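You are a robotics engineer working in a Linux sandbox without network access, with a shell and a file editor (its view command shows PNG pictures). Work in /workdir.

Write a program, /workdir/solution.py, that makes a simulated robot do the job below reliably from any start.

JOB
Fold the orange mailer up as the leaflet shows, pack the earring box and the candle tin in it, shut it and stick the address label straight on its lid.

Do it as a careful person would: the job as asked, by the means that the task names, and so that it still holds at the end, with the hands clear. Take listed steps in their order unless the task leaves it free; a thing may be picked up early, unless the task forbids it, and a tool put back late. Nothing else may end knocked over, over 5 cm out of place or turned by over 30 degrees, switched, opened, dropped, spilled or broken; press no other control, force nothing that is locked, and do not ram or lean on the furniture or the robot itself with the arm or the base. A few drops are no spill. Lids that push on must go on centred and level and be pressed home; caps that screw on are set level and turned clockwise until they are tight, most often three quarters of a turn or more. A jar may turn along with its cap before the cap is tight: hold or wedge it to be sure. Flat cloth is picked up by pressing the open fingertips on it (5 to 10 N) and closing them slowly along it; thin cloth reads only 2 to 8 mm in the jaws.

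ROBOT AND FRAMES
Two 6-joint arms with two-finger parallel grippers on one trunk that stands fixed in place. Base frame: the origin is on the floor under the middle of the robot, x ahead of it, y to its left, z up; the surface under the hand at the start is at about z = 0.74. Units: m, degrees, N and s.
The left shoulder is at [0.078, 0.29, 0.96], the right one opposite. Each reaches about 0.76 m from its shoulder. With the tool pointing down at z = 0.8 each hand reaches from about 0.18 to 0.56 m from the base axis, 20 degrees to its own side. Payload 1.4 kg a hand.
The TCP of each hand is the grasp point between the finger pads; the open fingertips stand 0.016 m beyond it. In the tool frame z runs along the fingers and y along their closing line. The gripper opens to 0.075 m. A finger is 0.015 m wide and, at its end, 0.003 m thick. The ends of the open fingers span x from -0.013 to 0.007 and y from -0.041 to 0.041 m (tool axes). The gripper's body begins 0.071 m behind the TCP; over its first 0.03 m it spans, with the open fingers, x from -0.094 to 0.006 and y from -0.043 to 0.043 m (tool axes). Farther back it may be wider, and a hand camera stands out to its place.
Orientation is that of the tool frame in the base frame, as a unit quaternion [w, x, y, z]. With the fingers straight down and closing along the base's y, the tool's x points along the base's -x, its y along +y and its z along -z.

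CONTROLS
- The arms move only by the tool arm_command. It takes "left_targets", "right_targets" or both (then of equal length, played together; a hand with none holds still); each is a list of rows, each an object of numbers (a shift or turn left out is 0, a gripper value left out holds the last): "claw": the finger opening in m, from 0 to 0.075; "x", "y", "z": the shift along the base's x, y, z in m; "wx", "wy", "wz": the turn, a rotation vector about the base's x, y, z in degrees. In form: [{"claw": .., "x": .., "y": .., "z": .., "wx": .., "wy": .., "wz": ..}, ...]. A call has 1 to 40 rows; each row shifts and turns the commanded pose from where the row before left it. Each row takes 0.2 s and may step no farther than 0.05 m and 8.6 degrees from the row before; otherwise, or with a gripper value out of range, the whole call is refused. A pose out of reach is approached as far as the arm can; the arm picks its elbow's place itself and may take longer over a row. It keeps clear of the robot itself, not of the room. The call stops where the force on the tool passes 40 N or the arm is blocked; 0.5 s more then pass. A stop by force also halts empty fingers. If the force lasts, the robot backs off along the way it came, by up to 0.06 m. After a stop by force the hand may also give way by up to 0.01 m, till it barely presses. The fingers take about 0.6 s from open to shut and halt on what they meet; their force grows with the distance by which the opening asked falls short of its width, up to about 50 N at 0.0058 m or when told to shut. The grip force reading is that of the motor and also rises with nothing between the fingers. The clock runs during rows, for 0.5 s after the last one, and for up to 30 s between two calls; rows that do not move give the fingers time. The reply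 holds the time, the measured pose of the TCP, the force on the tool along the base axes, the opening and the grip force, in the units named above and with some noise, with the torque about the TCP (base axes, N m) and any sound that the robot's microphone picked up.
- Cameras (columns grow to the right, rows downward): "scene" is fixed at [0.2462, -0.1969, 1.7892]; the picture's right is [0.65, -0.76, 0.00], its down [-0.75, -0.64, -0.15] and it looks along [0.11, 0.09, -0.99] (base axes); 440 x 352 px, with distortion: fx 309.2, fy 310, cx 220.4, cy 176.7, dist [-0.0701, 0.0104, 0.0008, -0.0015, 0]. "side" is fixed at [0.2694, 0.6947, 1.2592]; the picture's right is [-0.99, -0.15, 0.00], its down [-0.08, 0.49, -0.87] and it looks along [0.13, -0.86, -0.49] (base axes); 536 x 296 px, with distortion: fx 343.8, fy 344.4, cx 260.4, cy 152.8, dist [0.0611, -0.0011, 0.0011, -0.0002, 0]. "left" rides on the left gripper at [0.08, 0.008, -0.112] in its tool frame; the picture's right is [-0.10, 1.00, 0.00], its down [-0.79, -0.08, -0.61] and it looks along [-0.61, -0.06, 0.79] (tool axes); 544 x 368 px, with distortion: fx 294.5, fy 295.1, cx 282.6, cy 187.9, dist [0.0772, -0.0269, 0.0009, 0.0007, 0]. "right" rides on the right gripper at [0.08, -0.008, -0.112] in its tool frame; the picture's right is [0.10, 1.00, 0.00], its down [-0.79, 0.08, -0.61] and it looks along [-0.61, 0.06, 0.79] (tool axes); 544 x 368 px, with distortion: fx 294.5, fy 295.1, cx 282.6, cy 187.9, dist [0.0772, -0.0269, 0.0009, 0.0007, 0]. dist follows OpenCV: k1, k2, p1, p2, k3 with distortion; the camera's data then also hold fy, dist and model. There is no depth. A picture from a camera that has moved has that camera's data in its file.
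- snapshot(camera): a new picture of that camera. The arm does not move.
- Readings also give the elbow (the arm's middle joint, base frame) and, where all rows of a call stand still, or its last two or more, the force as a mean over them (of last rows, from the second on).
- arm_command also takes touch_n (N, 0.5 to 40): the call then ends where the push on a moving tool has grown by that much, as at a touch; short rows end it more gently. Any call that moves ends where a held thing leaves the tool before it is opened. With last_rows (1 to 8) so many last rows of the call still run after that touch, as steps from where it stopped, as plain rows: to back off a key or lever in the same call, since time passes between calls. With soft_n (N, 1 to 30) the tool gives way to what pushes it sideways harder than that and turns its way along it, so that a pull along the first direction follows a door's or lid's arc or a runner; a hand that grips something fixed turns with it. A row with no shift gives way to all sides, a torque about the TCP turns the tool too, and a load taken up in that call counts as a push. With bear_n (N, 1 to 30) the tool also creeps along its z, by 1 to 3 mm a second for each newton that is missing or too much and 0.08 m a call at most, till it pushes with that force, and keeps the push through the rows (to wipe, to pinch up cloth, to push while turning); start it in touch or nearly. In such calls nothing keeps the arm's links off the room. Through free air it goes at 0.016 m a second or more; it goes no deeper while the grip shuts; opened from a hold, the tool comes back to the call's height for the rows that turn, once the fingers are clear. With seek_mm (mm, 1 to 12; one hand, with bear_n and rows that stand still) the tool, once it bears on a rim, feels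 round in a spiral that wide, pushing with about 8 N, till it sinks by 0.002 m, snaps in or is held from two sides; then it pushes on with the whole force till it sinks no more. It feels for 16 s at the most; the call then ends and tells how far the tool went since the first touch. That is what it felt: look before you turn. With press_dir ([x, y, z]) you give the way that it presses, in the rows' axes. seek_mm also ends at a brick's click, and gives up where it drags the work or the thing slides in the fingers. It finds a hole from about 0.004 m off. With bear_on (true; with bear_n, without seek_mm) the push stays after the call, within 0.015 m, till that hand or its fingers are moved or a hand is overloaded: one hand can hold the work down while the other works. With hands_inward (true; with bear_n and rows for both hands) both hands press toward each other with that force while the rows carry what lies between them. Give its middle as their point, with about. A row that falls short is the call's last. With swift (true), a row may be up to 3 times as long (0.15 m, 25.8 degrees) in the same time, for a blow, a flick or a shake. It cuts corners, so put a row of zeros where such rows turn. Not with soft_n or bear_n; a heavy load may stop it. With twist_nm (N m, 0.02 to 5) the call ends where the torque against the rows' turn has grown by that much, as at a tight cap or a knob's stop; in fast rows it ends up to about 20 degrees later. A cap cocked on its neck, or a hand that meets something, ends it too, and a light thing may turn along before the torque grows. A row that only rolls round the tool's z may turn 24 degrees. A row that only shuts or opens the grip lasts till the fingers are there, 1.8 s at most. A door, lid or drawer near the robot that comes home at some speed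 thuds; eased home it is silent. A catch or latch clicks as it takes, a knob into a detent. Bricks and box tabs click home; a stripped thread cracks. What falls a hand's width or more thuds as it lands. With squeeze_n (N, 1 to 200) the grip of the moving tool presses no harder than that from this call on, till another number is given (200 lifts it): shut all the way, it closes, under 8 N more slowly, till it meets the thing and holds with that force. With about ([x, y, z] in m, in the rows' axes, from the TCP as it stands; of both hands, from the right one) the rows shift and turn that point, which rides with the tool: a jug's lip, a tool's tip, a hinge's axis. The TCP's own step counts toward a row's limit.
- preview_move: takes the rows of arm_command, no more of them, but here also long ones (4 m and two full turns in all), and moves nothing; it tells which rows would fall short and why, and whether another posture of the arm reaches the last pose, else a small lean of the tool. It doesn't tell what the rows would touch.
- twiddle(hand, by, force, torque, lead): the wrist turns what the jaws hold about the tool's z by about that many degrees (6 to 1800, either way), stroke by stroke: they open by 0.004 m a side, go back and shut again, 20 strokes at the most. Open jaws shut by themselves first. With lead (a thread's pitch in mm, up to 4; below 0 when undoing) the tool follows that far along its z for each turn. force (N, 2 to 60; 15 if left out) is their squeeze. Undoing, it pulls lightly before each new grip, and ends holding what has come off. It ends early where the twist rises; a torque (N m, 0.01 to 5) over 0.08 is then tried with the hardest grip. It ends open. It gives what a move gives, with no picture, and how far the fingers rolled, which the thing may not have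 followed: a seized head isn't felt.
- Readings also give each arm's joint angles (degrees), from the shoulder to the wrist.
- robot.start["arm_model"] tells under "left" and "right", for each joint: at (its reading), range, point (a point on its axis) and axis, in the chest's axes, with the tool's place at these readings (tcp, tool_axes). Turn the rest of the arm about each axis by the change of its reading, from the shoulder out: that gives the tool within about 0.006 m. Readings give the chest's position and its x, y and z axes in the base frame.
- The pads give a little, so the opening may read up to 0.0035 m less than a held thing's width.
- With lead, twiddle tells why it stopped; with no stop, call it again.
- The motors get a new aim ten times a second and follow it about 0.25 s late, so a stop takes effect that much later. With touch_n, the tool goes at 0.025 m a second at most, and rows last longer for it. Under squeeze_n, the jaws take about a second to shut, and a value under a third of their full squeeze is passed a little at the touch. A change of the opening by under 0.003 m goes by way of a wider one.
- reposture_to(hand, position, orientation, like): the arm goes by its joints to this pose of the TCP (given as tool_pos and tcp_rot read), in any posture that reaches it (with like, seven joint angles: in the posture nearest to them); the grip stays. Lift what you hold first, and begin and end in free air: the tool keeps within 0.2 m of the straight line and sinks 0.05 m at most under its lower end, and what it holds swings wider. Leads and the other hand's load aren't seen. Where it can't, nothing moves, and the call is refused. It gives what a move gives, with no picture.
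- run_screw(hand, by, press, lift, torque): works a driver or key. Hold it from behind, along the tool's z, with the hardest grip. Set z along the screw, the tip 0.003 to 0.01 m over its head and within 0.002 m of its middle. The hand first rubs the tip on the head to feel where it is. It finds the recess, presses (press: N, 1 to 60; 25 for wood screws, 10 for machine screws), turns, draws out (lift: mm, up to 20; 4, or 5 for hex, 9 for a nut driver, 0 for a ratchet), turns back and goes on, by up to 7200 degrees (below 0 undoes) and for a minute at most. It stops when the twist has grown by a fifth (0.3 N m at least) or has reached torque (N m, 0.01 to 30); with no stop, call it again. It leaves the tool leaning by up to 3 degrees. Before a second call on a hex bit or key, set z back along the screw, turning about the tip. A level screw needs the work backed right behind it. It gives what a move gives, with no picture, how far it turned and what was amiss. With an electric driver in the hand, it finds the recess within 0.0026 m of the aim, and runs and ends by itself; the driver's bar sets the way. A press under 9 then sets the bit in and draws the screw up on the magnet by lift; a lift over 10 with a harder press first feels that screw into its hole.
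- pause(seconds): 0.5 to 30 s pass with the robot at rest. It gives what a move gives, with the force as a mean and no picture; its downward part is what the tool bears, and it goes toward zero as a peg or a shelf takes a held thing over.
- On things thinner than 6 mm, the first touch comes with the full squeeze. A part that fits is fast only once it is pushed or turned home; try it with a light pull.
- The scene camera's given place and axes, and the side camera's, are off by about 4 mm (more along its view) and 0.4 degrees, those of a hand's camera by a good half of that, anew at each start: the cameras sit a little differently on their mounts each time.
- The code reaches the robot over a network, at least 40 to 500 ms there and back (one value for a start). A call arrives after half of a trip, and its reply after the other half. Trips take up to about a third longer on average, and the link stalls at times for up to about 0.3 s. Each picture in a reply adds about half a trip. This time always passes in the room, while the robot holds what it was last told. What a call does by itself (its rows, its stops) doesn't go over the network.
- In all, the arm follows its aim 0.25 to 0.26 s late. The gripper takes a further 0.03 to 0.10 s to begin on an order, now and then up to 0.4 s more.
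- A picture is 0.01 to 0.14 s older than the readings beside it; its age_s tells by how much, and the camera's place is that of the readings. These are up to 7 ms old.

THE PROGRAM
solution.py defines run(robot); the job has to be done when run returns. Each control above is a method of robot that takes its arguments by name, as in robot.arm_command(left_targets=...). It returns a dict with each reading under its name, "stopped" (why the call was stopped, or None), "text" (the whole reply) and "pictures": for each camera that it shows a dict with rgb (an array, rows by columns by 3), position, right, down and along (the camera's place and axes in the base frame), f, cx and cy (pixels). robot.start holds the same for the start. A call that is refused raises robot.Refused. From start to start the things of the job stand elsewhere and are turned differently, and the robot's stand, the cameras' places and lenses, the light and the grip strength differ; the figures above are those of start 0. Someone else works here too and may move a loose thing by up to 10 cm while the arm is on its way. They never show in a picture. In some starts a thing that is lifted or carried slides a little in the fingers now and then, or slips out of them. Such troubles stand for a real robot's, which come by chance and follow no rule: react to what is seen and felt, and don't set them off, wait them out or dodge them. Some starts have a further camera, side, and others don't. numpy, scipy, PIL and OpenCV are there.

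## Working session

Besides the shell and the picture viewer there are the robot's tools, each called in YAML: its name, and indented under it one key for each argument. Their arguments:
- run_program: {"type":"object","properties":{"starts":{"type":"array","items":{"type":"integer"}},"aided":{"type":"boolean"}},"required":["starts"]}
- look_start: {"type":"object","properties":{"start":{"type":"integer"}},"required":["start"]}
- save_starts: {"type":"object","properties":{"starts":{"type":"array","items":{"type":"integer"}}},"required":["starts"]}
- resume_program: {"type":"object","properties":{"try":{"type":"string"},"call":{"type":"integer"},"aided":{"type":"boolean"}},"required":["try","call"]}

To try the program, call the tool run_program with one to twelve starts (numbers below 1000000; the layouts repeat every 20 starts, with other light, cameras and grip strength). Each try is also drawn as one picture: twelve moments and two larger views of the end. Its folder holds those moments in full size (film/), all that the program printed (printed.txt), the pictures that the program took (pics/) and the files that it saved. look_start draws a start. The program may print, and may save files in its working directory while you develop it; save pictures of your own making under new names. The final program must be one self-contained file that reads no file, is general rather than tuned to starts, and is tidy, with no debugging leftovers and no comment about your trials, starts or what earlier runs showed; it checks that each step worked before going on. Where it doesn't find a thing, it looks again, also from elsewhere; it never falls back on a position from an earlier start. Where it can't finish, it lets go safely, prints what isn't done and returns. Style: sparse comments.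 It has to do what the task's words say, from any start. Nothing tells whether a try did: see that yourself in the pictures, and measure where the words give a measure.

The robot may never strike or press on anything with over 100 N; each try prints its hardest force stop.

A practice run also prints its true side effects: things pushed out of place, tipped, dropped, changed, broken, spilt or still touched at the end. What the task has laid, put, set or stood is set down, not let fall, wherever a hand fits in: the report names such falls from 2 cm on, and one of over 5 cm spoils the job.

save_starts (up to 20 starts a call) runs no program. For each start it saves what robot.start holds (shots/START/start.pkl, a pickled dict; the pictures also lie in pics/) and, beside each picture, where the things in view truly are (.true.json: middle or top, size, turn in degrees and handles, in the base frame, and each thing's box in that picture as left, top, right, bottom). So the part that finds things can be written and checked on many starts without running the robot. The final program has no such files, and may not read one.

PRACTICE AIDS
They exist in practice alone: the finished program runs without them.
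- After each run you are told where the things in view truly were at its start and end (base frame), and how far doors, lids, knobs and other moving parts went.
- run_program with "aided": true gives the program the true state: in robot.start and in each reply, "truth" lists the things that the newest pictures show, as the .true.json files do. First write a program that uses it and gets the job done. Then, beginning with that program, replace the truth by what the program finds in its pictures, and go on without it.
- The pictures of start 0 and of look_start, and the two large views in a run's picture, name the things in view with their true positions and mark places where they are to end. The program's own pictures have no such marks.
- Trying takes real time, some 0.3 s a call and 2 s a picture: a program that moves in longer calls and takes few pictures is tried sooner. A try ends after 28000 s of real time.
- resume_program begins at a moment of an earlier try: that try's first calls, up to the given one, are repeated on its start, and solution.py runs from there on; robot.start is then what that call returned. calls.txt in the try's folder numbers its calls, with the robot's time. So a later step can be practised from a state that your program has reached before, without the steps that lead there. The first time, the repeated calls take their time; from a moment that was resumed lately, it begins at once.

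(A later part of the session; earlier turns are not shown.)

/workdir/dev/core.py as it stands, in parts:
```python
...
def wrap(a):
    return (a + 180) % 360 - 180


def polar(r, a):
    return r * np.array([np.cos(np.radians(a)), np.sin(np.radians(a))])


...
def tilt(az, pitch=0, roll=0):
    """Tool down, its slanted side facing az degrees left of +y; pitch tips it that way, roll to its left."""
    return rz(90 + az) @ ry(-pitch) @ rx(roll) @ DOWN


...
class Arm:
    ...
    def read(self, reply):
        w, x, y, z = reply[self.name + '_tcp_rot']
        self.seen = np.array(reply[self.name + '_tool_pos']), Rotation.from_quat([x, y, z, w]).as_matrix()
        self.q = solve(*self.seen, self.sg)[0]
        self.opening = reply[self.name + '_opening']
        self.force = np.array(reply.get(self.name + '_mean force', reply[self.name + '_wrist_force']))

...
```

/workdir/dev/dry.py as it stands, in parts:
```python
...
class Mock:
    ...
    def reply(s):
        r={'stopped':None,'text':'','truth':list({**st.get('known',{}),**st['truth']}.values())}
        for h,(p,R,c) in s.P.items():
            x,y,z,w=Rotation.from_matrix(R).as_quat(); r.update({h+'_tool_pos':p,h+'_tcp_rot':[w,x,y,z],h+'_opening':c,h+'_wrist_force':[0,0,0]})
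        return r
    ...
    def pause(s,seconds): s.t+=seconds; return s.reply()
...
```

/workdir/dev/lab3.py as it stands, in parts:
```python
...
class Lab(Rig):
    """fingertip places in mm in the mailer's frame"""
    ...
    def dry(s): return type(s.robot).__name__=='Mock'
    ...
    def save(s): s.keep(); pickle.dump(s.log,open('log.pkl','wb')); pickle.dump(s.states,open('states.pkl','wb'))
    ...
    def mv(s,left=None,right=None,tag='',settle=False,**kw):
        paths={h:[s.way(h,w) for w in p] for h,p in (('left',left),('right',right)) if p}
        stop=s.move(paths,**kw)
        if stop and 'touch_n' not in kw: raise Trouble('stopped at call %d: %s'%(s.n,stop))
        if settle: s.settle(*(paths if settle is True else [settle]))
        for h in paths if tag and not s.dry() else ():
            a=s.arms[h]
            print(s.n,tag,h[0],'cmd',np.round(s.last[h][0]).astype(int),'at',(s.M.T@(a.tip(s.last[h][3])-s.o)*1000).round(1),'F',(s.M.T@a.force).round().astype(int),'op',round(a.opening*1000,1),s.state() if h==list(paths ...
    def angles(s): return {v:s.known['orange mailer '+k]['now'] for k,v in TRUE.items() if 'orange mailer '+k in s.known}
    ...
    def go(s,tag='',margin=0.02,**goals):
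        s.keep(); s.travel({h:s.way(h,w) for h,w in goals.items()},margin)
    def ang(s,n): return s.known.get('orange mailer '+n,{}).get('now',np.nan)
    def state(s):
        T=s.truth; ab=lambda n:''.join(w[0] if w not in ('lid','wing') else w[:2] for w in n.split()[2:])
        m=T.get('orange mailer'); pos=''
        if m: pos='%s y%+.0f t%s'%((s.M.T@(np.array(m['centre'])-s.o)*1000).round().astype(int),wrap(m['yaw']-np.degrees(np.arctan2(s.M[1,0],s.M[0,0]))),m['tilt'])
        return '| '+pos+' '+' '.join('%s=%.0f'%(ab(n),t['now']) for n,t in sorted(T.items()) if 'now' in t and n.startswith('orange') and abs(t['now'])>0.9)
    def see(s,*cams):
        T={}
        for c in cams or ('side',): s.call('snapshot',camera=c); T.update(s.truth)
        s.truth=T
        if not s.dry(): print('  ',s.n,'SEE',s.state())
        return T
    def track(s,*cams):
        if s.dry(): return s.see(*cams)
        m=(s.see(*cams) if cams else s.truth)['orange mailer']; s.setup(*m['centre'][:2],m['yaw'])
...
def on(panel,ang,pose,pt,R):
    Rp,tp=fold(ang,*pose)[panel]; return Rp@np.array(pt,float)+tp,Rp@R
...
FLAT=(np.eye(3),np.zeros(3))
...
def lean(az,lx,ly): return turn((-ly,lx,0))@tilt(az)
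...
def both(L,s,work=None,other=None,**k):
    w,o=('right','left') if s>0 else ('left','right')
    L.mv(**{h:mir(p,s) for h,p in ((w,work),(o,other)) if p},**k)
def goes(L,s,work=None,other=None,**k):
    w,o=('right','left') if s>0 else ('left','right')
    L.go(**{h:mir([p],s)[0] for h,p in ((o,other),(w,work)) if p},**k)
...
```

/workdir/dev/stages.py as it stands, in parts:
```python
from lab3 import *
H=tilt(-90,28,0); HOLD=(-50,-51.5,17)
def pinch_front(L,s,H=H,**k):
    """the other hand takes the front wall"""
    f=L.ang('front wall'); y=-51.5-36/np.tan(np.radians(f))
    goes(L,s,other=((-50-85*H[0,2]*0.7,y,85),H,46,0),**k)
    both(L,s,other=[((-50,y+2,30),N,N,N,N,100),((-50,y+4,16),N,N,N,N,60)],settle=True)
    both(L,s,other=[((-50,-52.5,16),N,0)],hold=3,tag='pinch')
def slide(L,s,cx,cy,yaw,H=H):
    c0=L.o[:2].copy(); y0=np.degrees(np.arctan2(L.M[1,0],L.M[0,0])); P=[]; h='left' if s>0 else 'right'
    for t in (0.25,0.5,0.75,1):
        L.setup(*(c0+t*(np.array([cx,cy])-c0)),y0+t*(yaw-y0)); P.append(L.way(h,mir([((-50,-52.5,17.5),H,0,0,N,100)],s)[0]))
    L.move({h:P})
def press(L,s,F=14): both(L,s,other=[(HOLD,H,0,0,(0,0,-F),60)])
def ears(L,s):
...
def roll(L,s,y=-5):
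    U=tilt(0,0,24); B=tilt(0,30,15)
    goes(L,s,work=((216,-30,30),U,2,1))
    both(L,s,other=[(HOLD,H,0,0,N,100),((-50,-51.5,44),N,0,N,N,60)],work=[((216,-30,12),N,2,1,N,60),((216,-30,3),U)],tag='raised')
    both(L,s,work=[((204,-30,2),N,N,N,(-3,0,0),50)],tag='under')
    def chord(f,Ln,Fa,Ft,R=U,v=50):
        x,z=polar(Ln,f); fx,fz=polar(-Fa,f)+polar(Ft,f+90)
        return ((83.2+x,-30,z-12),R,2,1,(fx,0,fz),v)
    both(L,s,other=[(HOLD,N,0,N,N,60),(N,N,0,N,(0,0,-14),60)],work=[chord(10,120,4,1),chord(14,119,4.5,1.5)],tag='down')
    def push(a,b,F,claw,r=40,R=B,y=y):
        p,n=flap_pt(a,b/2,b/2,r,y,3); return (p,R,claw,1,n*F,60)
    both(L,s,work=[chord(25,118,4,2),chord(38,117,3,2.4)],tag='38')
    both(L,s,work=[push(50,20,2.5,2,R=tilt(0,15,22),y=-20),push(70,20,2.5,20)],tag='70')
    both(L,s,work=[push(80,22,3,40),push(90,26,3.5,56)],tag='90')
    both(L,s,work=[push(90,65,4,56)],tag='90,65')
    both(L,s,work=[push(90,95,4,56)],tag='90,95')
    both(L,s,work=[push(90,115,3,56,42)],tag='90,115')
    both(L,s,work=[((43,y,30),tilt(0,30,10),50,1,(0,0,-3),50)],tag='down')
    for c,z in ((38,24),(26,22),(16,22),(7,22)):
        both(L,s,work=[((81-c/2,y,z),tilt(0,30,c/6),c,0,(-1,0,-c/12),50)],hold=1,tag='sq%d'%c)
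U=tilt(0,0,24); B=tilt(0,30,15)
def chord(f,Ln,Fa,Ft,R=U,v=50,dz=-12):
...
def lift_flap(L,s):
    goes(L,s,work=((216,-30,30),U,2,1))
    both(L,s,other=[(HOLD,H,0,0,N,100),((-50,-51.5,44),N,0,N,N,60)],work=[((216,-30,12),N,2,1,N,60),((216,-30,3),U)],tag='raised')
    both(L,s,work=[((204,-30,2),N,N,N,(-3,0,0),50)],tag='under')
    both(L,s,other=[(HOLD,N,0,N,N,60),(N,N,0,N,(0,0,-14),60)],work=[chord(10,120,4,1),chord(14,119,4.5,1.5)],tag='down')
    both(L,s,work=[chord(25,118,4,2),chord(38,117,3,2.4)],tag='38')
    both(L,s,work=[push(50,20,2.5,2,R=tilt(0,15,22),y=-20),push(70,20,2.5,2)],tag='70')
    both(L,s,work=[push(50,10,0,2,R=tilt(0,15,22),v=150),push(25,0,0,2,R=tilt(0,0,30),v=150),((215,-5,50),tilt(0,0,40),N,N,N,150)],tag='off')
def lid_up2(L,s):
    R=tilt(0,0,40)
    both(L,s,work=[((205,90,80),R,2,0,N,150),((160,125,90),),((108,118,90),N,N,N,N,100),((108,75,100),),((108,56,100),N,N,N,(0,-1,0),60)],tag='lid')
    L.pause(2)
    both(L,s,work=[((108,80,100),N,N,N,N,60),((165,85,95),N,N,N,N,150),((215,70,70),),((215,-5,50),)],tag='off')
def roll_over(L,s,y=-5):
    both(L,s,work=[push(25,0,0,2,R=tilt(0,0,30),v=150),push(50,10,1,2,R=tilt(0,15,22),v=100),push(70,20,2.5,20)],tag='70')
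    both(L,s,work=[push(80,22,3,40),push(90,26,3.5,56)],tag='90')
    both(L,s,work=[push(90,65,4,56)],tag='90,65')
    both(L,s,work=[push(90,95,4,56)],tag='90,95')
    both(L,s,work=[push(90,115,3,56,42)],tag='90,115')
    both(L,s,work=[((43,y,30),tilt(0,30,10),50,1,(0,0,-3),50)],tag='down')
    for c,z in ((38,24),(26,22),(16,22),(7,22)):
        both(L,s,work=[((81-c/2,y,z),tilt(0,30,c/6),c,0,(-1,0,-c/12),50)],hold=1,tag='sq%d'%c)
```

resume_program:
  try: "043_start17"
  call: 111
  aided: true

```text
start 17: the program ran to its end; ended at 263 s after 19 calls; force stops 0; side effects: order box front is still touched; picture: runs/044_start17/film.png
truly, at the start (base frame, m): orange mailer middle [0.376, -0.01, 0.741], turned -97.0 degrees; earring box middle [0.351, 0.301, 0.748], turned -130.0 degrees; orange mailer inside top [0.38, -0.011, 0.743], turned -97.0 degrees; candle tin middle [0.451, 0.268, 0.748], turned -139.0 degrees; address label middle [0.388, -0.325, 0.815], turned -88.0 degrees; orange mailer right front ear middle [0.285, -0.102, 0.741], turned to -0.0 degrees (shut 90.0, open 0.0); orange mailer front wall middle [0.296, 0.0, 0.741], turned to 0.0 degrees (shut 90.0, open 0.0); orange mailer right outer wall middle [0.362, -0.122, 0.741], turned to -0.0 degrees (shut 90.0, open 0.0); orange mailer right wall top middle [0.358, -0.154, 0.741], turned to -0.0 degrees (shut 90.0, open 0.0); orange mailer right inner wall middle [0.354, -0.185, 0.741], turned to -0.0 degrees (shut 90.0, open 0.0); orange mailer left inner wall middle [0.398, 0.165, 0.741], turned to -0.0 degrees (shut 90.0, open 0.0); orange mailer left wall top middle [0.394, 0.134, 0.741], turned to -0.0 degrees (shut 90.0, open 0.0); orange mailer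 left front ear middle [0.31, 0.101, 0.741], turned to -0.0 degrees (shut 90.0, open 0.0); orange mailer left outer wall middle [0.39, 0.102, 0.741], turned to -0.0 degrees (shut 90.0, open 0.0); orange mailer right back ear middle [0.442, -0.121, 0.741], turned to 0.0 degrees (shut 90.0, open 0.0); orange mailer back wall middle [0.456, -0.02, 0.741], turned to -0.0 degrees (shut 90.0, open 0.0)
truly, at the end (base frame, m): orange mailer middle [0.39, 0.039, 0.742], turned -90.0 degrees; earring box middle [0.351, 0.301, 0.748], turned -130.0 degrees; orange mailer inside top [0.394, 0.039, 0.743], turned -90.0 degrees; candle tin middle [0.451, 0.268, 0.748], turned -139.0 degrees; address label middle [0.388, -0.325, 0.815], turned -88.0 degrees; orange mailer right front ear middle [0.361, -0.041, 0.769], turned to 89.4 degrees (shut 90.0, open 0.0); orange mailer right outer wall middle [0.39, -0.044, 0.771], turned to 89.6 degrees (shut 90.0, open 0.0); orange mailer right inner wall middle [0.39, -0.037, 0.773], turned to 99.2 degrees (shut 90.0, open 0.0); orange mailer right wall top middle [0.39, -0.041, 0.8], turned to 79.9 degrees (shut 90.0, open 0.0); orange mailer left front ear middle [0.338, 0.141, 0.769], turned to 0.1 degrees (shut 90.0, open 0.0); orange mailer right back ear middle [0.423, -0.041, 0.772], turned to 89.4 degrees (shut 90.0, open 0.0); orange mailer front wall middle [0.338, 0.039, 0.77], turned to 89.5 degrees (shut 90.0, open 0.0); orange mailer left outer wall middle [0.389, 0.152, 0.742], turned to 0.8 degrees (shut 90.0, open 0.0); orange mailer left wall top middle [0.389, 0.184, 0.742], turned to -0.0 degrees (shut 90.0, open 0.0); orange mailer back wall middle [0.445, 0.039, 0.77], turned to 82.5 degrees (shut 90.0, open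 0.0); orange mailer left back ear middle [0.445, 0.142, 0.769], turned to 0.0 degrees (shut 90.0, open 0.0)
truly, parts that move: orange mailer right front ear turns from 90 (shut) to 0 (open) degrees: -0 at the start, -0 to 93.6 on the way, 89.4 at the end; orange mailer front wall turns from 90 (shut) to 0 (open) degrees: 0 at the start, 0 to 90 on the way, 89.5 at the end; orange mailer right outer wall turns from 90 (shut) to 0 (open) degrees: -0 at the start, -0 to 90.5 on the way, 89.6 at the end; orange mailer right wall top turns from 90 (shut) to 0 (open) degrees: -0 at the start, -0 to 85.4 on the way, 79.9 at the end; orange mailer right inner wall turns from 90 (shut) to 0 (open) degrees: -0 at the start, -0 to 107.7 on the way, 99.2 at the end; orange mailer left inner wall turns from 90 (shut) to 0 (open) degrees: -0 at the start, -0 to -0 on the way, 0 at the end; orange mailer left wall top turns from 90 (shut) to 0 (open) degrees: -0 at the start, -0 to -0 on the way, -0 at the end; orange mailer left front ear turns from 90 (shut) to 0 (open) degrees: -0 at the start, -0 to 0.1 on the way, 0.1 at the end
2, 76.1, 94.0, 81.5] 2.2
114 sq19 r cmd [72 -5 34] at [76.  -9.9 29. ] F [3 0 1] op 19.4 | [ 2 -1  2] y+0 t0 bw=81 fw=90 rbe=89 rfe=89 riw=89 rliwi=1 row=89 rwt=76
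       [89.1, 75.5, 89.1, 81.3] 1.1
115 sq15 r cmd [74 -5 31] at [ 77.2 -10.1  27.3] F [0 0 4] op 18.1 | [ 2 -1  1] y+0 t0 bw=81 fw=90 rbe=89 rfe=90 riw=94 rliwi=1 row=89 rwt=73
       [89.0, 73.4, 94.5, 81.4] 1.9
116 sq12 r cmd [75 -5 28] at [ 80.4 -13.2  19.6] F [0 0 2] op 12.3 | [ 2 -1  2] y+0 t0 bw=82 fw=90 rbe=90 rfe=90 riw=107 rliwi=1 row=90 rwt=72
       [90.1, 71.6, 107.4, 81.5] 0.1
117 sq12 r cmd [75 -5 20] at [ 81.2 -15.   11.5] F [1 0 1] op 12.4 | [ 2 -1  2] y+0 t0 bw=82 fw=90 rbe=90 rfe=90 riw=107 row=90 rwt=72
       [89.9, 72.0, 107.0, 81.6] 0.2
118 sq12 r cmd [75 -5 12] at [ 80.7 -14.6   4.5] F [0 0 3] op 12.3 | [ 2 -1  1] y+0 t0 bw=82 fw=90 rbe=90 rfe=90 riw=107 row=90 rwt=72
       [89.8, 72.0, 106.9, 81.6] 0.0
119 sq9 r cmd [76 -5 10] at [ 81.1 -14.1   4.4] F [ 0 -1  6] op 9.5 | [ 2 -1  1] y+0 t0 bw=82 fw=90 rbe=90 rfe=90 riw=108 row=90 rwt=73
       [90.2, 72.7, 107.5, 81.7] 4.3
   121 SEE | [ 2 -1  1] y+0 t0 bw=82 fw=90 rbe=90 rfe=90 riw=108 row=90 rwt=73
122 open r cmd [76 -5 12] at [77.7 -8.5 12.3] F [ 0  0 -2] op 20.4 | [ 2 -1  2] y+0 t0 bw=82 fw=90 rbe=90 rfe=90 riw=107 rliwi=1 row=90 rwt=72
       [89.8, 72.3, 106.7, 81.8] 0.0
123 up r cmd [76 -5 36] at [75.2 -5.8 37.6] F [-1  0 -1] op 20.4 | [ 2 -1  2] y+0 t0 bw=82 fw=90 rbe=90 rfe=90 riw=107 rliwi=1 row=90 rwt=72
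       [89.8, 72.3, 106.6, 81.7] 0.2
124 sq r cmd [78 -5 36] at [80.4 -5.2 37. ] F [-1  1  0] op 9.3 | [2 0 2] y+0 t0 bw=82 fw=90 rbe=90 rfe=90 riw=108 rliwi=1 row=90 rwt=72
       [90.1, 72.4, 107.7, 81.8] 9.9
125 slide r cmd [78 -5 28] at [80.6 -6.6 33. ] F [ 0 -2 13] op 9.2 | [2 0 1] y+0 t0 bw=82 fw=90 rbe=90 rfe=90 riw=104 rliwi=1 row=90 rwt=76
       [90.1, 76.2, 104.1, 81.9] 10.4
126 slide r cmd [78 -5 20] at [81.1 -5.3 25.8] F [ 1 -2 15] op 9.5 | [2 0 1] y+0 t0 bw=82 fw=90 rbe=90 rfe=90 riw=101 rliwi=1 row=90 rwt=79
       [89.9, 79.2, 101.2, 82.3] 12.0
  ! 127 None ['heard: click']
127 slide r cmd [78 -5 12] at [80.8 -4.6 17.6] F [ 1 -2 14] op 9.3 | [2 0 1] y+0 t0 bw=82 fw=90 rbe=90 rfe=90 riw=100 rliwi=1 row=90 rwt=81
       [89.9, 80.8, 99.5, 82.5] 10.3
   129 SEE | [2 0 1] y+0 t0 bw=82 fw=90 rbe=90 rfe=90 riw=100 rliwi=1 row=90 rwt=81
130 open r cmd [78 -5 14] at [81.  -9.3 12.6] F [-1  1 -2] op 30.2 | [2 0 2] y+0 t0 bw=82 fw=90 rbe=89 rfe=89 riw=99 row=90 rwt=80
       [89.6, 79.9, 99.2, 82.5] 0.1
```

```bash
cd /workdir
python - <<'E'
import re
s=open('/workdir/dev/stages.py').read()
s=s.replace("H=tilt(-90,28,0); HOLD=(-50,-51.5,17)","H=tilt(-90,28,0); HOLD=(-50,-51.5,17)\ndef config(x,pitch):\n    global H,HOLD\n    H=tilt(-90,pitch,0); HOLD=(x,-51.5,17)")
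s=s.replace("def pinch_front(L,s,H=H,**k):","def pinch_front(L,s,**k):").replace("def slide(L,s,cx,cy,yaw,H=H):","def slide(L,s,cx,cy,yaw):")
s=s.replace("(-50-85*H","(HOLD[0]-85*H").replace("((-50,","((HOLD[0],").replace("(((HOLD[0],-52.5,17.5)","(((HOLD[0],-52.5,17.5)")
s=s[:s.index("    for c,z in ((38,24),(26,22),(16,22),(7,22)):\n        both(L,s,work=[((81-c/2,y,z),tilt(0,30,c/6),c,0,(-1,0,-c/12),50)],hold=1,tag='sq%d'%c)\n",s.index('def roll_over'))]
s+='''    both(L,s,work=[((62,y,26),tilt(0,30,6),38,0,(-1,0,-3),50),((68,y,26),tilt(0,30,4),26,0,(-1,0,-2),50)],hold=1,tag='sq26')
    G=tilt(0,30,1)
    both(L,s,work=[((72,y,32),G,16,0,(0,0,-1),30),((78,y,38),G,12,0,N,30)],hold=1,tag='sq12')
    both(L,s,work=[((79,y,38),G,0,0,N,50)],hold=5,tag='sq',squeeze_n=16)
    for z in (28,20,12): both(L,s,work=[((79,y,z),G,0,0,(0,0,-12),30)],tag='slide')
    both(L,s,work=[((79,y,18),G,0,0,N,30)],squeeze_n=200)
    both(L,s,work=[((79,y,18),G,30)],hold=2,tag='open')
    both(L,s,work=[((80,y-30,90),N,N,N,N,120)],tag='up')
def let_go(L,s):
    both(L,s,other=[(HOLD,H,0,0,N,60),((HOLD[0],-55,17),N,30)],hold=2)
    both(L,s,other=[((HOLD[0]-70*H[0,2],-58,85),N,N,N,N,120)],tag='off')
'''
open('/workdir/dev/stages.py','w').write(s)
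E
sed -n 1,22p dev/stages.py
cat > solution.py <<'E'
import sys; sys.path.insert(0,'/workdir/dev')
from stages import *
def run(robot):
    L=Lab(robot,'044',130); s=1
    try:
        both(L,s,work=[((79,-5,18),tilt(0,30,1),30)],squeeze_n=200)
        both(L,s,work=[((80,-35,90),N,N,N,N,120)],tag='up'); let_go(L,s); L.track('side','right','left')
        if L.dry(): L.known['orange mailer front wall']['now']=80
        goes(L,s,other=((-150,-75,90),tilt(0,0,-20),2,0))
        s=-1; config(-42,24)
        pinch_front(L,s); slide(L,s,0.39,0.01,-90); press(L,s); L.track('side','left')
        ears(L,s); lift_flap(L,s); L.track('side','left'); lid_up2(L,s); L.track('side','left'); roll_over(L,s)
        L.see('side','left')
    finally: L.save()
E
sed -i "s/h+'_wrist_force':\[0,0,0\]/h+'_wrist_force':[0,0,0],h+'_gripper_force':0/" dev/dry.py; cd dev; python dry.py
```

```text
from lab3 import *
H=tilt(-90,28,0); HOLD=(-50,-51.5,17)
def config(x,pitch):
    global H,HOLD
    H=tilt(-90,pitch,0); HOLD=(x,-51.5,17)
def pinch_front(L,s,**k):
    """the other hand takes the front wall"""
    f=L.ang('front wall'); y=-51.5-36/np.tan(np.radians(f))
    goes(L,s,other=((HOLD[0]-85*H[0,2]*0.7,y,85),H,46,0),**k)
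    both(L,s,other=[((HOLD[0],y+2,30),N,N,N,N,100),((HOLD[0],y+4,16),N,N,N,N,60)],settle=True)
    both(L,s,other=[((HOLD[0],-52.5,16),N,0)],hold=3,tag='pinch')
def slide(L,s,cx,cy,yaw):
    c0=L.o[:2].copy(); y0=np.degrees(np.arctan2(L.M[1,0],L.M[0,0])); P=[]; h='left' if s>0 else 'right'
    for t in (0.25,0.5,0.75,1):
        L.setup(*(c0+t*(np.array([cx,cy])-c0)),y0+t*(yaw-y0)); P.append(L.way(h,mir([((HOLD[0],-52.5,17.5),H,0,0,N,100)],s)[0]))
    L.move({h:P})
def press(L,s,F=14): both(L,s,other=[(HOLD,H,0,0,(0,0,-F),60)])
def ears(L,s):
    def back(e,F):
        x,y=polar(35,-e)+polar(7,90-e); k=(-15,45,90,125,155)
        R=lean(np.interp(e,k,(0,-20,-40,-55,-60)),np.interp(e,k,(42,42,35,30,25)),np.interp(e,k,(0,-15,-20,-25,-30)))
        return ((80+x,51.5+y,12),R,2,0,(*polar(F,-90-e),0),80)
dry ok: 101 s robot, 1 s cpu
```

resume_program:
  try: "044_start17"
  call: 130
  aided: true

```text
start 17: the program ran to its end; ended at 364 s after 65 calls; force stops 0; side effects: order box front is still touched; picture: runs/045_start17/film.png
truly, at the start (base frame, m): orange mailer middle [0.376, -0.01, 0.741], turned -97.0 degrees; earring box middle [0.351, 0.301, 0.748], turned -130.0 degrees; orange mailer inside top [0.38, -0.011, 0.743], turned -97.0 degrees; candle tin middle [0.451, 0.268, 0.748], turned -139.0 degrees; address label middle [0.388, -0.325, 0.815], turned -88.0 degrees; orange mailer right front ear middle [0.285, -0.102, 0.741], turned to -0.0 degrees (shut 90.0, open 0.0); orange mailer front wall middle [0.296, 0.0, 0.741], turned to 0.0 degrees (shut 90.0, open 0.0); orange mailer right outer wall middle [0.362, -0.122, 0.741], turned to -0.0 degrees (shut 90.0, open 0.0); orange mailer right wall top middle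 [0.358, -0.154, 0.741], turned to -0.0 degrees (shut 90.0, open 0.0); orange mailer right inner wall middle [0.354, -0.185, 0.741], turned to -0.0 degrees (shut 90.0, open 0.0); orange mailer left inner wall middle [0.398, 0.165, 0.741], turned to -0.0 degrees (shut 90.0, open 0.0); orange mailer left wall top middle [0.394, 0.134, 0.741], turned to -0.0 degrees (shut 90.0, open 0.0); orange mailer left front ear middle [0.31, 0.101, 0.741], turned to -0.0 degrees (shut 90.0, open 0.0); orange mailer left outer wall middle [0.39, 0.102, 0.741], turned to -0.0 degrees (shut 90.0, open 0.0); orange mailer right back ear middle [0.442, -0.121, 0.741], turned to 0.0 degrees (shut 90.0, open 0.0); orange mailer back wall middle [0.456, -0.02, 0.741], turned to -0.0 degrees (shut 90.0, open 0.0)
truly, at the end (base frame, m): orange mailer middle [0.38, 0.011, 0.742], turned -88.0 degrees; earring box middle [0.351, 0.301, 0.748], turned -130.0 degrees; candle tin middle [0.451, 0.268, 0.748], turned -139.0 degrees; address label middle [0.388, -0.325, 0.815], turned -88.0 degrees; orange mailer front wall middle [0.329, 0.01, 0.77], turned to 91.2 degrees (shut 90.0, open 0.0); orange mailer right inner wall middle [0.382, -0.065, 0.773], turned to 99.4 degrees (shut 90.0, open 0.0); orange mailer right outer wall middle [0.383, -0.072, 0.771], turned to 89.6 degrees (shut 90.0, open 0.0); orange mailer left wall top middle [0.377, 0.091, 0.8], turned to 75.7 degrees (shut 90.0, open 0.0); orange mailer right wall top middle [0.382, -0.069, 0.8], turned to 79.8 degrees (shut 90.0, open 0.0); orange mailer left front ear middle [0.348, 0.09, 0.769], turned to 89.5 degrees (shut 90.0, open 0.0); orange mailer left inner wall middle [0.377, 0.088, 0.773], turned to 103.4 degrees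 (shut 90.0, open 0.0); orange mailer left outer wall middle [0.377, 0.095, 0.771], turned to 89.7 degrees (shut 90.0, open 0.0); orange mailer left lid wing middle [0.431, 0.106, 0.85], turned to 0.8 degrees (shut 90.0, open 0.0); orange mailer left back ear middle [0.407, 0.092, 0.77], turned to 89.7 degrees (shut 90.0, open 0.0); orange mailer back wall middle [0.432, 0.013, 0.771], turned to 87.9 degrees (shut 90.0, open 0.0); orange mailer lid middle [0.434, 0.013, 0.849], turned to 1.0 degrees (shut 90.0, open 0.0)
truly, parts that move: orange mailer right front ear turns from 90 (shut) to 0 (open) degrees: -0 at the start, -0 to 93.5 on the way, 89.5 at the end; orange mailer front wall turns from 90 (shut) to 0 (open) degrees: 0 at the start, 0 to 91.3 on the way, 91.2 at the end; orange mailer right outer wall turns from 90 (shut) to 0 (open) degrees: -0 at the start, -0 to 90.2 on the way, 89.6 at the end; orange mailer right wall top turns from 90 (shut) to 0 (open) degrees: -0 at the start, -0 to 85.4 on the way, 79.8 at the end; orange mailer right inner wall turns from 90 (shut) to 0 (open) degrees: -0 at the start, -0 to 107.7 on the way, 99.4 at the end; orange mailer left inner wall turns from 90 (shut) to 0 (open) degrees: -0 at the start, -0 to 110.2 on the way, 103.4 at the end; orange mailer left wall top turns from 90 (shut) to 0 (open) degrees: -0 at the start, -0 to 98.4 on the way, 75.7 at the end; orange mailer left front ear turns from 90 (shut) to 0 (open) degrees: -0 at the start, -0 to 159.9 on the way, 89.5 at the end
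0 3 0] op 20.0 | [0 0 2] y+0 t0 fw=91 lfe=92 liw=4 lliwi=1 low=79 lwt=5 rbe=89 rfe=90 riw=99 row=90 rwt=80
179 90 l cmd [-67  -5 103] at [-59.7  -3.1 106.7] F [-3 -2  0] op 55.7 | [0 0 1] y+0 t0 fw=91 lfe=92 liw=13 lliwi=1 low=90 lwt=17 rbe=89 rfe=90 riw=99 row=90 rwt=80
180 90,65 l cmd [-45  -5  85] at [-40.   -3.7  85.6] F [-3 -2  1] op 55.7 | [0 0 1] y+0 t0 fw=91 lbe=96 lfe=92 liw=14 lliwi=1 low=90 lwt=49 rfe=90 riw=99 row=90 rwt=80
181 90,95 l cmd [-38  -5  64] at [-37.1  -3.8  63.1] F [1 1 3] op 55.7 | [0 0 1] y+1 t0 fw=91 lbe=96 lfe=92 liw=12 lliwi=1 low=88 lwt=80 rfe=90 riw=99 row=90 rwt=80
182 90,115 l cmd [-38  -5  48] at [-38.9  -3.4  47.7] F [1 1 3] op 55.7 | [0 0 1] y+1 t0 fw=91 lbe=93 lfe=92 liw=13 lliwi=1 low=88 lwt=98 rfe=90 riw=99 row=90 rwt=80
183 down l cmd [-43  -5  30] at [-36.5  -3.2  32.7] F [-1  0  2] op 50.1 | [0 0 1] y+1 t0 fw=91 lbe=91 lfe=92 liw=29 low=88 lwt=98 rbe=89 rfe=90 riw=99 row=90 rwt=80
184 sq26 l cmd [-68  -5  26] at [-70.5  -1.7  25.5] F [-3 -1  1] op 26.1 | [0 0 2] y+1 t0 fw=91 lbe=90 lfe=91 liw=57 low=89 lwt=98 rbe=89 rfe=90 riw=99 row=90 rwt=80
  ! 185 stopped in row 5 (left hand): the held thing left the tool; the commanded pose is now the measured one []
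186 sq12 l cmd [-78  -5  38] at [-78.5  -5.6  34.7] F [-1  0 -3] op 12.1 | [-1 -1  2] y+1 t0 fw=91 lbe=90 lfe=90 liw=109 low=90 lwt=70 rbe=89 rfe=90 riw=99 row=90 rwt=80
187 sq l cmd [-79  -5  38] at [-80.6  -5.   35.5] F [2 3 0] op 8.6 | [-1 -1  2] y+1 t0 fw=91 lbe=90 lfe=90 liw=110 low=90 lwt=70 rbe=89 rfe=90 riw=99 row=90 rwt=80
188 slide l cmd [-79  -5  28] at [-81.   -6.1  33.4] F [-1 -4 19] op 8.5 | [-1 -1  1] y+1 t0 fw=91 lbe=90 lfe=90 liw=110 low=90 lwt=70 rbe=89 rfe=90 riw=99 row=90 rwt=80
189 slide l cmd [-79  -5  20] at [-81.3  -5.8  32.9] F [-3 -7 24] op 8.5 | [-1 -1  1] y+1 t0 fw=91 lbe=90 lfe=90 liw=109 low=90 lwt=71 rbe=89 rfe=90 riw=99 row=90 rwt=80
190 slide l cmd [-79  -5  12] at [-82.6  -6.6  28.9] F [-4 -9 29] op 8.6 | [-1 -1  1] y+1 t0 fw=91 lbe=90 lfe=90 liw=106 low=90 lwt=74 rbe=89 rfe=90 riw=99 row=90 rwt=80
192 open l cmd [-79  -5  18] at [-73.1  -1.   32.7] F [-2 -2  2] op 30.0 | [-1  0  2] y+1 t0 fw=91 lbe=90 lfe=90 liw=104 low=90 lwt=75 rbe=89 rfe=90 riw=99 row=90 rwt=80
193 up l cmd [-80 -35  90] at [-71.1 -32.   95. ] F [ 0  0 -2] op 30.0 | [-1  0  2] y+1 t0 fw=91 lfe=90 liw=104 low=90 lwt=76 rbe=89 rfe=90 riw=99 row=90 rwt=80
   195 SEE | [-1  0  2] y+1 t0 fw=91 lbe=90 lfe=90 liw=103 low=90 lwt=76 rbe=89 rfe=90 riw=99 row=90 rwt=80
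```

```bash
cd /workdir; cut -c1-170 runs/045*/printed.txt | head -40
```

```text
132 up r cmd [ 80 -35  90] at [ 78.2 -37.2  90.2] F [-2  1 -1] op 30.1 | [2 0 2] y+0 t0 fw=90 rbe=89 rfe=89 riw=99 rliwi=1 row=90 rwt=80
134 off l cmd [-83 -58  85] at [-86.8 -58.   81.4] F [ 1 -1 -2] op 29.8 | [ 2 -1  1] y+0 t0 fw=87 rbe=89 rfe=89 riw=99 rliwi=1 row=90 rwt=80
   137 SEE | [ 2 -1  1] y+0 t0 fw=87 rbe=89 rfe=89 riw=99 rliwi=1 row=90 rwt=80
142 pinch r cmd [ 42 -52  16] at [ 39.9 -51.4  15.9] F [-1  2  0] op 1.9 | [0 3 2] y+0 t0 bw=82 fw=90 rbe=89 rfe=89 riw=99 row=90 rwt=80
   146 SEE | [-3 -3  1] y+1 t0 bw=82 fw=90 rbe=89 rfe=90 riw=99 row=90 rwt=80
152 45 l cmd [-110   32   12] at [-105.3   27.8   12.5] F [-2  3 -2] op 2.0 | [0 0 1] y+1 t0 fw=90 lbe=52 rbe=89 rfe=90 riw=99 row=90 rwt=80
153 90 l cmd [-87  16  12] at [-79.6  17.4  17.4] F [-1  1 -2] op 2.0 | [0 0 1] y+0 t0 fw=90 lbe=97 rbe=89 rfe=90 riw=99 row=90 rwt=80
154 125 l cmd [-66  19  12] at [-59.1  25.8  20.5] F [ 0  1 -2] op 2.0 | [0 0 2] y+0 t0 bw=82 fw=90 lbe=134 rbe=89 rfe=90 riw=99 row=90 rwt=80
155 155 l cmd [-51  30  12] at [-47.   39.4  21.8] F [-2 -2  2] op 2.0 | [0 0 1] y+0 t0 bw=82 fw=90 lbe=166 rbe=89 rfe=90 riw=99 row=90 rwt=80
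157 rest l cmd [-112  -67   12] at [-111.9  -63.9   14.7] F [-2 -2  1] op 2.0 | [0 0 1] y+0 t0 fw=90 lbe=96 rbe=89 rfe=90 riw=99 row=90 rwt=80
158 45 l cmd [-110  -32   12] at [-105.   -25.8   18. ] F [-1 -3  1] op 1.9 | [0 1 1] y+0 t0 fw=90 lbe=96 lfe=54 rbe=89 rfe=90 riw=99 row=90 rwt=80
159 90 l cmd [-87 -16  12] at [-80.3 -12.7  16.8] F [-1 -1  1] op 1.9 | [0 1 2] y+0 t0 fw=90 lbe=96 lfe=97 rbe=89 rfe=90 riw=99 row=90 rwt=80
160 125 l cmd [-66 -19  12] at [-59.6 -21.3  15.5] F [-2 -2  0] op 1.9 | [0 1 2] y+0 t0 bw=82 fw=90 lbe=96 lfe=132 rbe=89 rfe=90 riw=99 row=90 rwt=80
161 155 l cmd [-51 -30  12] at [-48.9 -33.8  12.4] F [-3  1  2] op 2.1 | [0 0 1] y+0 t0 bw=82 fw=90 lbe=96 lfe=160 rbe=89 rfe=90 riw=99 row=90 rwt=80
163 rest l cmd [-145  -15   35] at [-143.8   -9.5   36. ] F [ 0  0 -2] op 2.2 | [0 0 1] y+0 t0 fw=90 lbe=96 lfe=92 rbe=89 rfe=90 riw=99 row=90 rwt=80
165 raised l cmd [-216  -30    3] at [-215.7  -25.     1.6] F [1 0 1] op 2.2 
165 raised r cmd [ 42 -52  44] at [ 41.4 -58.3  41.3] F [ 2  1 -2] op 1.9 | [ 1 -6 18] y+1 t9 bw=82 fw=82 lfe=92 rbe=89 rfe=89 riw=99 row=90 rwt=80
166 under l cmd [-204  -30    2] at [-199.1  -27.5    1.4] F [-2 -1  2] op 2.2 | [ 3 -8 17] y+1 t10 bw=82 fw=82 lfe=92 low=2 rbe=89 rfe=89 riw=99 row=90 rwt=80
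167 down l cmd [-199  -30   17] at [-194.7  -26.    17.5] F [-3  1 -2] op 1.7 
167 down r cmd [ 42 -52  17] at [ 44.3 -61.8  13.1] F [-1  0 16] op 1.9 | [ 3 -7  1] y+0 t0 bw=82 fw=91 lfe=92 liw=7 low=8 lwt=7 rbe=90 rfe=90 riw=99 row=90 rwt=80
168 38 l cmd [-175  -30   60] at [-171.1  -25.5   60.6] F [-3 -1 -1] op 2.1 | [ 3 -7  1] y+0 t0 bw=82 fw=91 lfe=92 liw=13 low=25 lwt=14 rbe=90 rfe=90 riw=99 row=90 rwt=80
169 70 l cmd [-107   -5  103] at [-99.2  -5.3 106.1] F [ 0  1 -1] op 2.2 | [ 3 -7  1] y+0 t0 fw=91 lfe=92 liw=6 low=76 lwt=7 rbe=90 rfe=90 riw=99 row=90 rwt=80
170 off l cmd [-215   -5   50] at [-216.    -1.7   47.7] F [ 2 -2  1] op 2.2 | [ 3 -7  2] y+0 t0 bw=82 fw=91 lfe=92 liw=1 low=34 lwt=1 rbe=90 rfe=90 riw=99 row=90 rwt=80
   172 SEE | [ 3 -7  1] y+0 t0 bw=82 fw=91 lfe=92 liw=1 low=34 lwt=1 rbe=90 rfe=90 riw=99 row=90 rwt=80
173 lid l cmd [-108   56  100] at [-106.    59.5   99.7] F [-1  5  0] op 2.1 | [0 0 2] y+0 t0 fw=91 lbe=96 liw=1 lliwi=4 low=34 lwt=1 rbe=89 rfe=90 riw=99 row=90 rwt=80
175 off l cmd [-215   -5   50] at [-214.3    0.7   48.6] F [0 3 0] op 2.0 | [0 0 2] y+0 t0 bw=88 fw=91 lfe=92 liw=1 low=34 lwt=1 rbe=89 rfe=90 riw=99 row=90 rwt=80
   177 SEE | [0 0 2] y+0 t0 bw=88 fw=91 lfe=92 liw=1 low=34 lwt=1 rbe=89 rfe=90 riw=99 row=90 rwt=80
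178 70 l cmd [-107   -5  103] at [-99.4   0.3 109.3] F [0 3 0] op 20.0 | [0 0 2] y+0 t0 fw=91 lfe=92 liw=4 lliwi=1 low=79 lwt=5 rbe=89 rfe=90 riw=99 row=90 rwt=80
179 90 l cmd [-67  -5 103] at [-59.7  -3.1 106.7] F [-3 -2  0] op 55.7 | [0 0 1] y+0 t0 fw=91 lfe=92 liw=13 lliwi=1 low=90 lwt=17 rbe=89 rfe=90 riw=99 row=90 rwt=80
180 90,65 l cmd [-45  -5  85] at [-40.   -3.7  85.6] F [-3 -2  1] op 55.7 | [0 0 1] y+0 t0 fw=91 lbe=96 lfe=92 liw=14 lliwi=1 low=90 lwt=49 rfe=90 riw=99 row=90 rwt=80
181 90,95 l cmd [-38  -5  64] at [-37.1  -3.8  63.1] F [1 1 3] op 55.7 | [0 0 1] y+1 t0 fw=91 lbe=96 lfe=92 liw=12 lliwi=1 low=88 lwt=80 rfe=90 riw=99 row=90 rwt=80
182 90,115 l cmd [-38  -5  48] at [-38.9  -3.4  47.7] F [1 1 3] op 55.7 | [0 0 1] y+1 t0 fw=91 lbe=93 lfe=92 liw=13 lliwi=1 low=88 lwt=98 rfe=90 riw=99 row=90 rwt=80
183 down l cmd [-43  -5  30] at [-36.5  -3.2  32.7] F [-1  0  2] op 50.1 | [0 0 1] y+1 t0 fw=91 lbe=91 lfe=92 liw=29 low=88 lwt=98 rbe=89 rfe=90 riw=99 row=90 rwt=80
184 sq26 l cmd [-68  -5  26] at [-70.5  -1.7  25.5] F [-3 -1  1] op 26.1 | [0 0 2] y+1 t0 fw=91 lbe=90 lfe=91 liw=57 low=89 lwt=98 rbe=89 rfe=90 riw=99 row=90 rwt=80
  ! 185 stopped in row 5 (left hand): the held thing left the tool; the commanded pose is now the measured one []
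186 sq12 l cmd [-78  -5  38] at [-78.5  -5.6  34.7] F [-1  0 -3] op 12.1 | [-1 -1  2] y+1 t0 fw=91 lbe=90 lfe=90 liw=109 low=90 lwt=70 rbe=89 rfe=90 riw=99 row=90 rwt=80
187 sq l cmd [-79  -5  38] at [-80.6  -5.   35.5] F [2 3 0] op 8.6 | [-1 -1  2] y+1 t0 fw=91 lbe=90 lfe=90 liw=110 low=90 lwt=70 rbe=89 rfe=90 riw=99 row=90 rwt=80
188 slide l cmd [-79  -5  28] at [-81.   -6.1  33.4] F [-1 -4 19] op 8.5 | [-1 -1  1] y+1 t0 fw=91 lbe=90 lfe=90 liw=110 low=90 lwt=70 rbe=89 rfe=90 riw=99 row=90 rwt=80
189 slide l cmd [-79  -5  20] at [-81.3  -5.8  32.9] F [-3 -7 24] op 8.5 | [-1 -1  1] y+1 t0 fw=91 lbe=90 lfe=90 liw=109 low=90 lwt=71 rbe=89 rfe=90 riw=99 row=90 rwt=80
190 slide l cmd [-79  -5  12] at [-82.6  -6.6  28.9] F [-4 -9 29] op 8.6 | [-1 -1  1] y+1 t0 fw=91 lbe=90 lfe=90 liw=106 low=90 lwt=74 rbe=89 rfe=90 riw=99 row=90 rwt=80
```

```bash
cd /workdir
cat >> dev/stages.py <<'E'
def seat(L,s):
    R=tilt(-45,0,0)
    both(L,s,work=[((79,0,80),R,4,0,N,120),((79,0,66),N,N,N,N,60)],settle='right' if s>0 else 'left')
    both(L,s,work=[((79,0,60),N,N,N,N,25),(N,N,N,N,(0,0,-12),40)],tag='12')
    both(L,s,work=[(N,N,N,N,(0,0,-22),40)],hold=2,tag='22')
    both(L,s,work=[((79,0,62),N,N,N,N,80),((85,-10,95),N,N,N,N,120)],tag='off')
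def pack(L,name,x,az):
    t=L.known[name]; c=L.M.T@(np.array(t['centre'])-L.o)*1000; R=tilt(az,25,0); up=-R[:,2]/-R[2,2]
    c[2]=4; w=70 if 'tin' in name else 64
    L.go(left=(c+70*up,R,w,0)); L.mv(left=[(c+25*up,N,N,N,N,120)],settle=True); L.mv(left=[(c,N,N,N,N,50)],tag='at')
    L.mv(left=[(c,N,0)],hold=5,tag='grip',squeeze_n=20)
    Rp=tilt(-90,25,0); op=L.arms['left'].opening*1000 if not L.dry() else 45
    L.mv(left=[(c+[0,0,100],N,0,N,N,150),((x,3,100),Rp),((x,3,30),N,N,N,N,120)],settle=True,carrying=True,tag='over')
    L.mv(left=[((x,3,7),N,N,N,(0,0,-2),40)],tag='down'); L.mv(left=[((x,3,7),N,op+10)],hold=3,tag='open')
    L.mv(left=[((x,3,110),N,N,N,N,120)],tag='up',squeeze_n=200); print(L.see('left').get(name))
def flap(L,s,top=150):
    A=L.angles(); A['lid']=0; G=tilt(0,0,90)
    def g(f,x=40,claw=0,v=100,F=0):
        p,R=on('flap',{**A,'flap':f},FLAT,(x,209+28,1.5),G); return (p,R,claw,0,(0,0,F),v)
    goes(L,s,work=g(0,135,40))
    both(L,s,work=[g(0,75,40),g(0,40,40,60)],settle='right' if s>0 else 'left',tag='at'); both(L,s,work=[g(0)],hold=3,tag='pinch')
    for fs in ((20,45),(70,90),(110,130),(140,top)): both(L,s,work=[g(f) for f in fs],tag=fs[-1])
    L.pause(4); print(L.state())
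    both(L,s,work=[g(f) for f in (125,105,88)],tag='back'); both(L,s,work=[g(88,claw=24)],hold=2); both(L,s,work=[g(88,100,24),g(88,135,24)],tag='rest')
def wing(L,s):
    y0=51.5+115/np.tan(np.radians(L.ang('back wall')))
    def w(e,F):
        x,y=polar(36,-e)+polar(7,90-e); k=(-20,45,90,125,155)
        R=lean(np.interp(e,k,(0,-15,-30,-40,-45)),np.interp(e,k,(55,55,50,44,36)),np.interp(e,k,(0,-12,-22,-32,-42)))
        return ((72+x,y0+y-np.interp(e,(0,20,60,90),(0,8,6,0)),110),R,2,0,(*polar(F,-90-e),0),80)
    goes(L,s,work=((145,y0+30,125),lean(0,55,0),2,0))
    both(L,s,work=[w(-20,0)],settle='right' if s>0 else 'left')
    for es in ((10,45),(70,90),(110,125),(140,158)): both(L,s,work=[w(e,4) for e in es],tag=es[-1])
    L.pause(4)
    both(L,s,work=[w(120,0),w(80,0),w(55,0),((140,0,130),N,N,N,N,150)],tag='rest')
E
cat > solution.py <<'E'
import sys; sys.path.insert(0,'/workdir/dev')
from stages import *
def run(robot):
    L=Lab(robot,'045',195); s=-1; config(-42,24)
    try:
        seat(L,-1); let_go(L,-1); seat(L,1)
        L.go(right=((200,-80,130),tilt(0,0,0),2,0)); L.track('side','scene')
        pack(L,'candle tin',27,-90); a=wrap(L.known['earring box']['yaw']-np.degrees(np.arctan2(L.M[1,0],L.M[0,0]))); print(a,L.known['earring box'])
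        pack(L,'earring box',-29,(a-90+135)%180-135)
        L.go(left=((-200,-40,130),tilt(0,0,0),2,0)); L.track('side','scene')
        pinch_front(L,s); press(L,s); flap(L,s); L.track('side','right'); wing(L,s); L.see('side','left')
    finally: L.save()
E
cd dev; python dry.py
```

```text
line 6 (seat 98) ARMS 3
line 6 (seat 99) ARMS 6
line 6 (seat 101) ARMS 10
{'name': 'candle tin', 'centre': [0.451, 0.268, 0.748], 'size': [0.047, 0.047, 0.017], 'yaw': -139.0, 'tilt': 0, 'foot_top_z': [0.74, 0.757]}
-41.0 {'name': 'earring box', 'centre': [0.351, 0.301, 0.748], 'size': [0.056, 0.04, 0.017], 'yaw': -130.0, 'tilt': 0, 'foot_top_z': [0.74, 0.757]}
  REACH left [-316.   -3.   74.] [  -9.   29.  105.   66.   74. -142.] -24.1
Traceback (most recent call last):
  File "/workdir/dev/dry.py", line 39, in <module>
    seen=set(); os.chdir('/tmp'); g={}; exec(compile(src,'solution.py','exec'),g); m=Mock(); t0=time.time(); g['run'](m); print('dry ok: %.0f s robot, %.0f s cpu'%(m.t,time.time()-t0))
                                                                                                             ~~~~~~~~^^^
  File "solution.py", line 9, in run
    pack(L,'earring box',-29,(a-90+135)%180-135)
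    ~~~~^^^^^^^^^^^^^^^^^^^^^^^^^^^^^^^^^^^^^^^^
  File "/workdir/dev/stages.py", line 105, in pack
    L.go(left=(c+70*up,R,w,0)); L.mv(left=[(c+25*up,N,N,N,N,120)],settle=True); L.mv(left=[(c,N,N,N,N,50)],tag='at')
    ~~~~^^^^^^^^^^^^^^^^^^^^^^
  File "/workdir/dev/lab3.py", line 56, in go
    s.keep(); s.travel({h:s.way(h,w) for h,w in goals.items()},margin)
              ~~~~~~~~^^^^^^^^^^^^^^^^^^^^^^^^^^^^^^^^^^^^^^^^^^^^^^^^
  File "/workdir/dev/core.py", line 319, in travel
    raise Trouble(f'the {a.name} hand cannot reach {goals[a.name].tip.round(3)}')
core.Trouble: the left hand cannot reach [0.372 0.326 0.814]
```

```bash
cd /workdir; sed -i "s/(a-90+135)%180-135/(a-90+90)%180-90/; s/seat(L,-1); let_go(L,-1); seat(L,1)/let_go(L,-1); L.go(right=((150,-40,110),tilt(-45,0,0),4,0)); seat(L,-1); L.go(left=((-190,-40,110),tilt(0,0,0),4,0)); seat(L,1)/" solution.py; cd dev; python dry.py
```

```text
{'name': 'candle tin', 'centre': [0.451, 0.268, 0.748], 'size': [0.047, 0.047, 0.017], 'yaw': -139.0, 'tilt': 0, 'foot_top_z': [0.74, 0.757]}
-41.0 {'name': 'earring box', 'centre': [0.351, 0.301, 0.748], 'size': [0.056, 0.04, 0.017], 'yaw': -130.0, 'tilt': 0, 'foot_top_z': [0.74, 0.757]}
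{'name': 'earring box', 'centre': [0.351, 0.301, 0.748], 'size': [0.056, 0.04, 0.017], 'yaw': -130.0, 'tilt': 0, 'foot_top_z': [0.74, 0.757]}
  REACH left [-135.   58.  187.] [  -4.   56.   81.  133.    3. -178.] -59.9
Traceback (most recent call last):
  File "/workdir/dev/dry.py", line 39, in <module>
    seen=set(); os.chdir('/tmp'); g={}; exec(compile(src,'solution.py','exec'),g); m=Mock(); t0=time.time(); g['run'](m); print('dry ok: %.0f s robot, %.0f s cpu'%(m.t,time.time()-t0))
                                                                                                             ~~~~~~~~^^^
  File "solution.py", line 11, in run
    pinch_front(L,s); press(L,s); flap(L,s); L.track('side','right'); wing(L,s); L.see('side','left')
                                  ~~~~^^^^^
  File "/workdir/dev/stages.py", line 115, in flap
    goes(L,s,work=g(0,135,40))
    ~~~~^^^^^^^^^^^^^^^^^^^^^^
  File "/workdir/dev/lab3.py", line 101, in goes
    L.go(**{h:mir([p],s)[0] for h,p in ((o,other),(w,work)) if p},**k)
    ~~~~^^^^^^^^^^^^^^^^^^^^^^^^^^^^^^^^^^^^^^^^^^^^^^^^^^^^^^^^^^^^^^
  File "/workdir/dev/lab3.py", line 56, in go
    s.keep(); s.travel({h:s.way(h,w) for h,w in goals.items()},margin)
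              ~~~~~~~~^^^^^^^^^^^^^^^^^^^^^^^^^^^^^^^^^^^^^^^^^^^^^^^^
  File "/workdir/dev/core.py", line 319, in travel
    raise Trouble(f'the {a.name} hand cannot reach {goals[a.name].tip.round(3)}')
core.Trouble: the left hand cannot reach [0.436 0.146 0.927]
```

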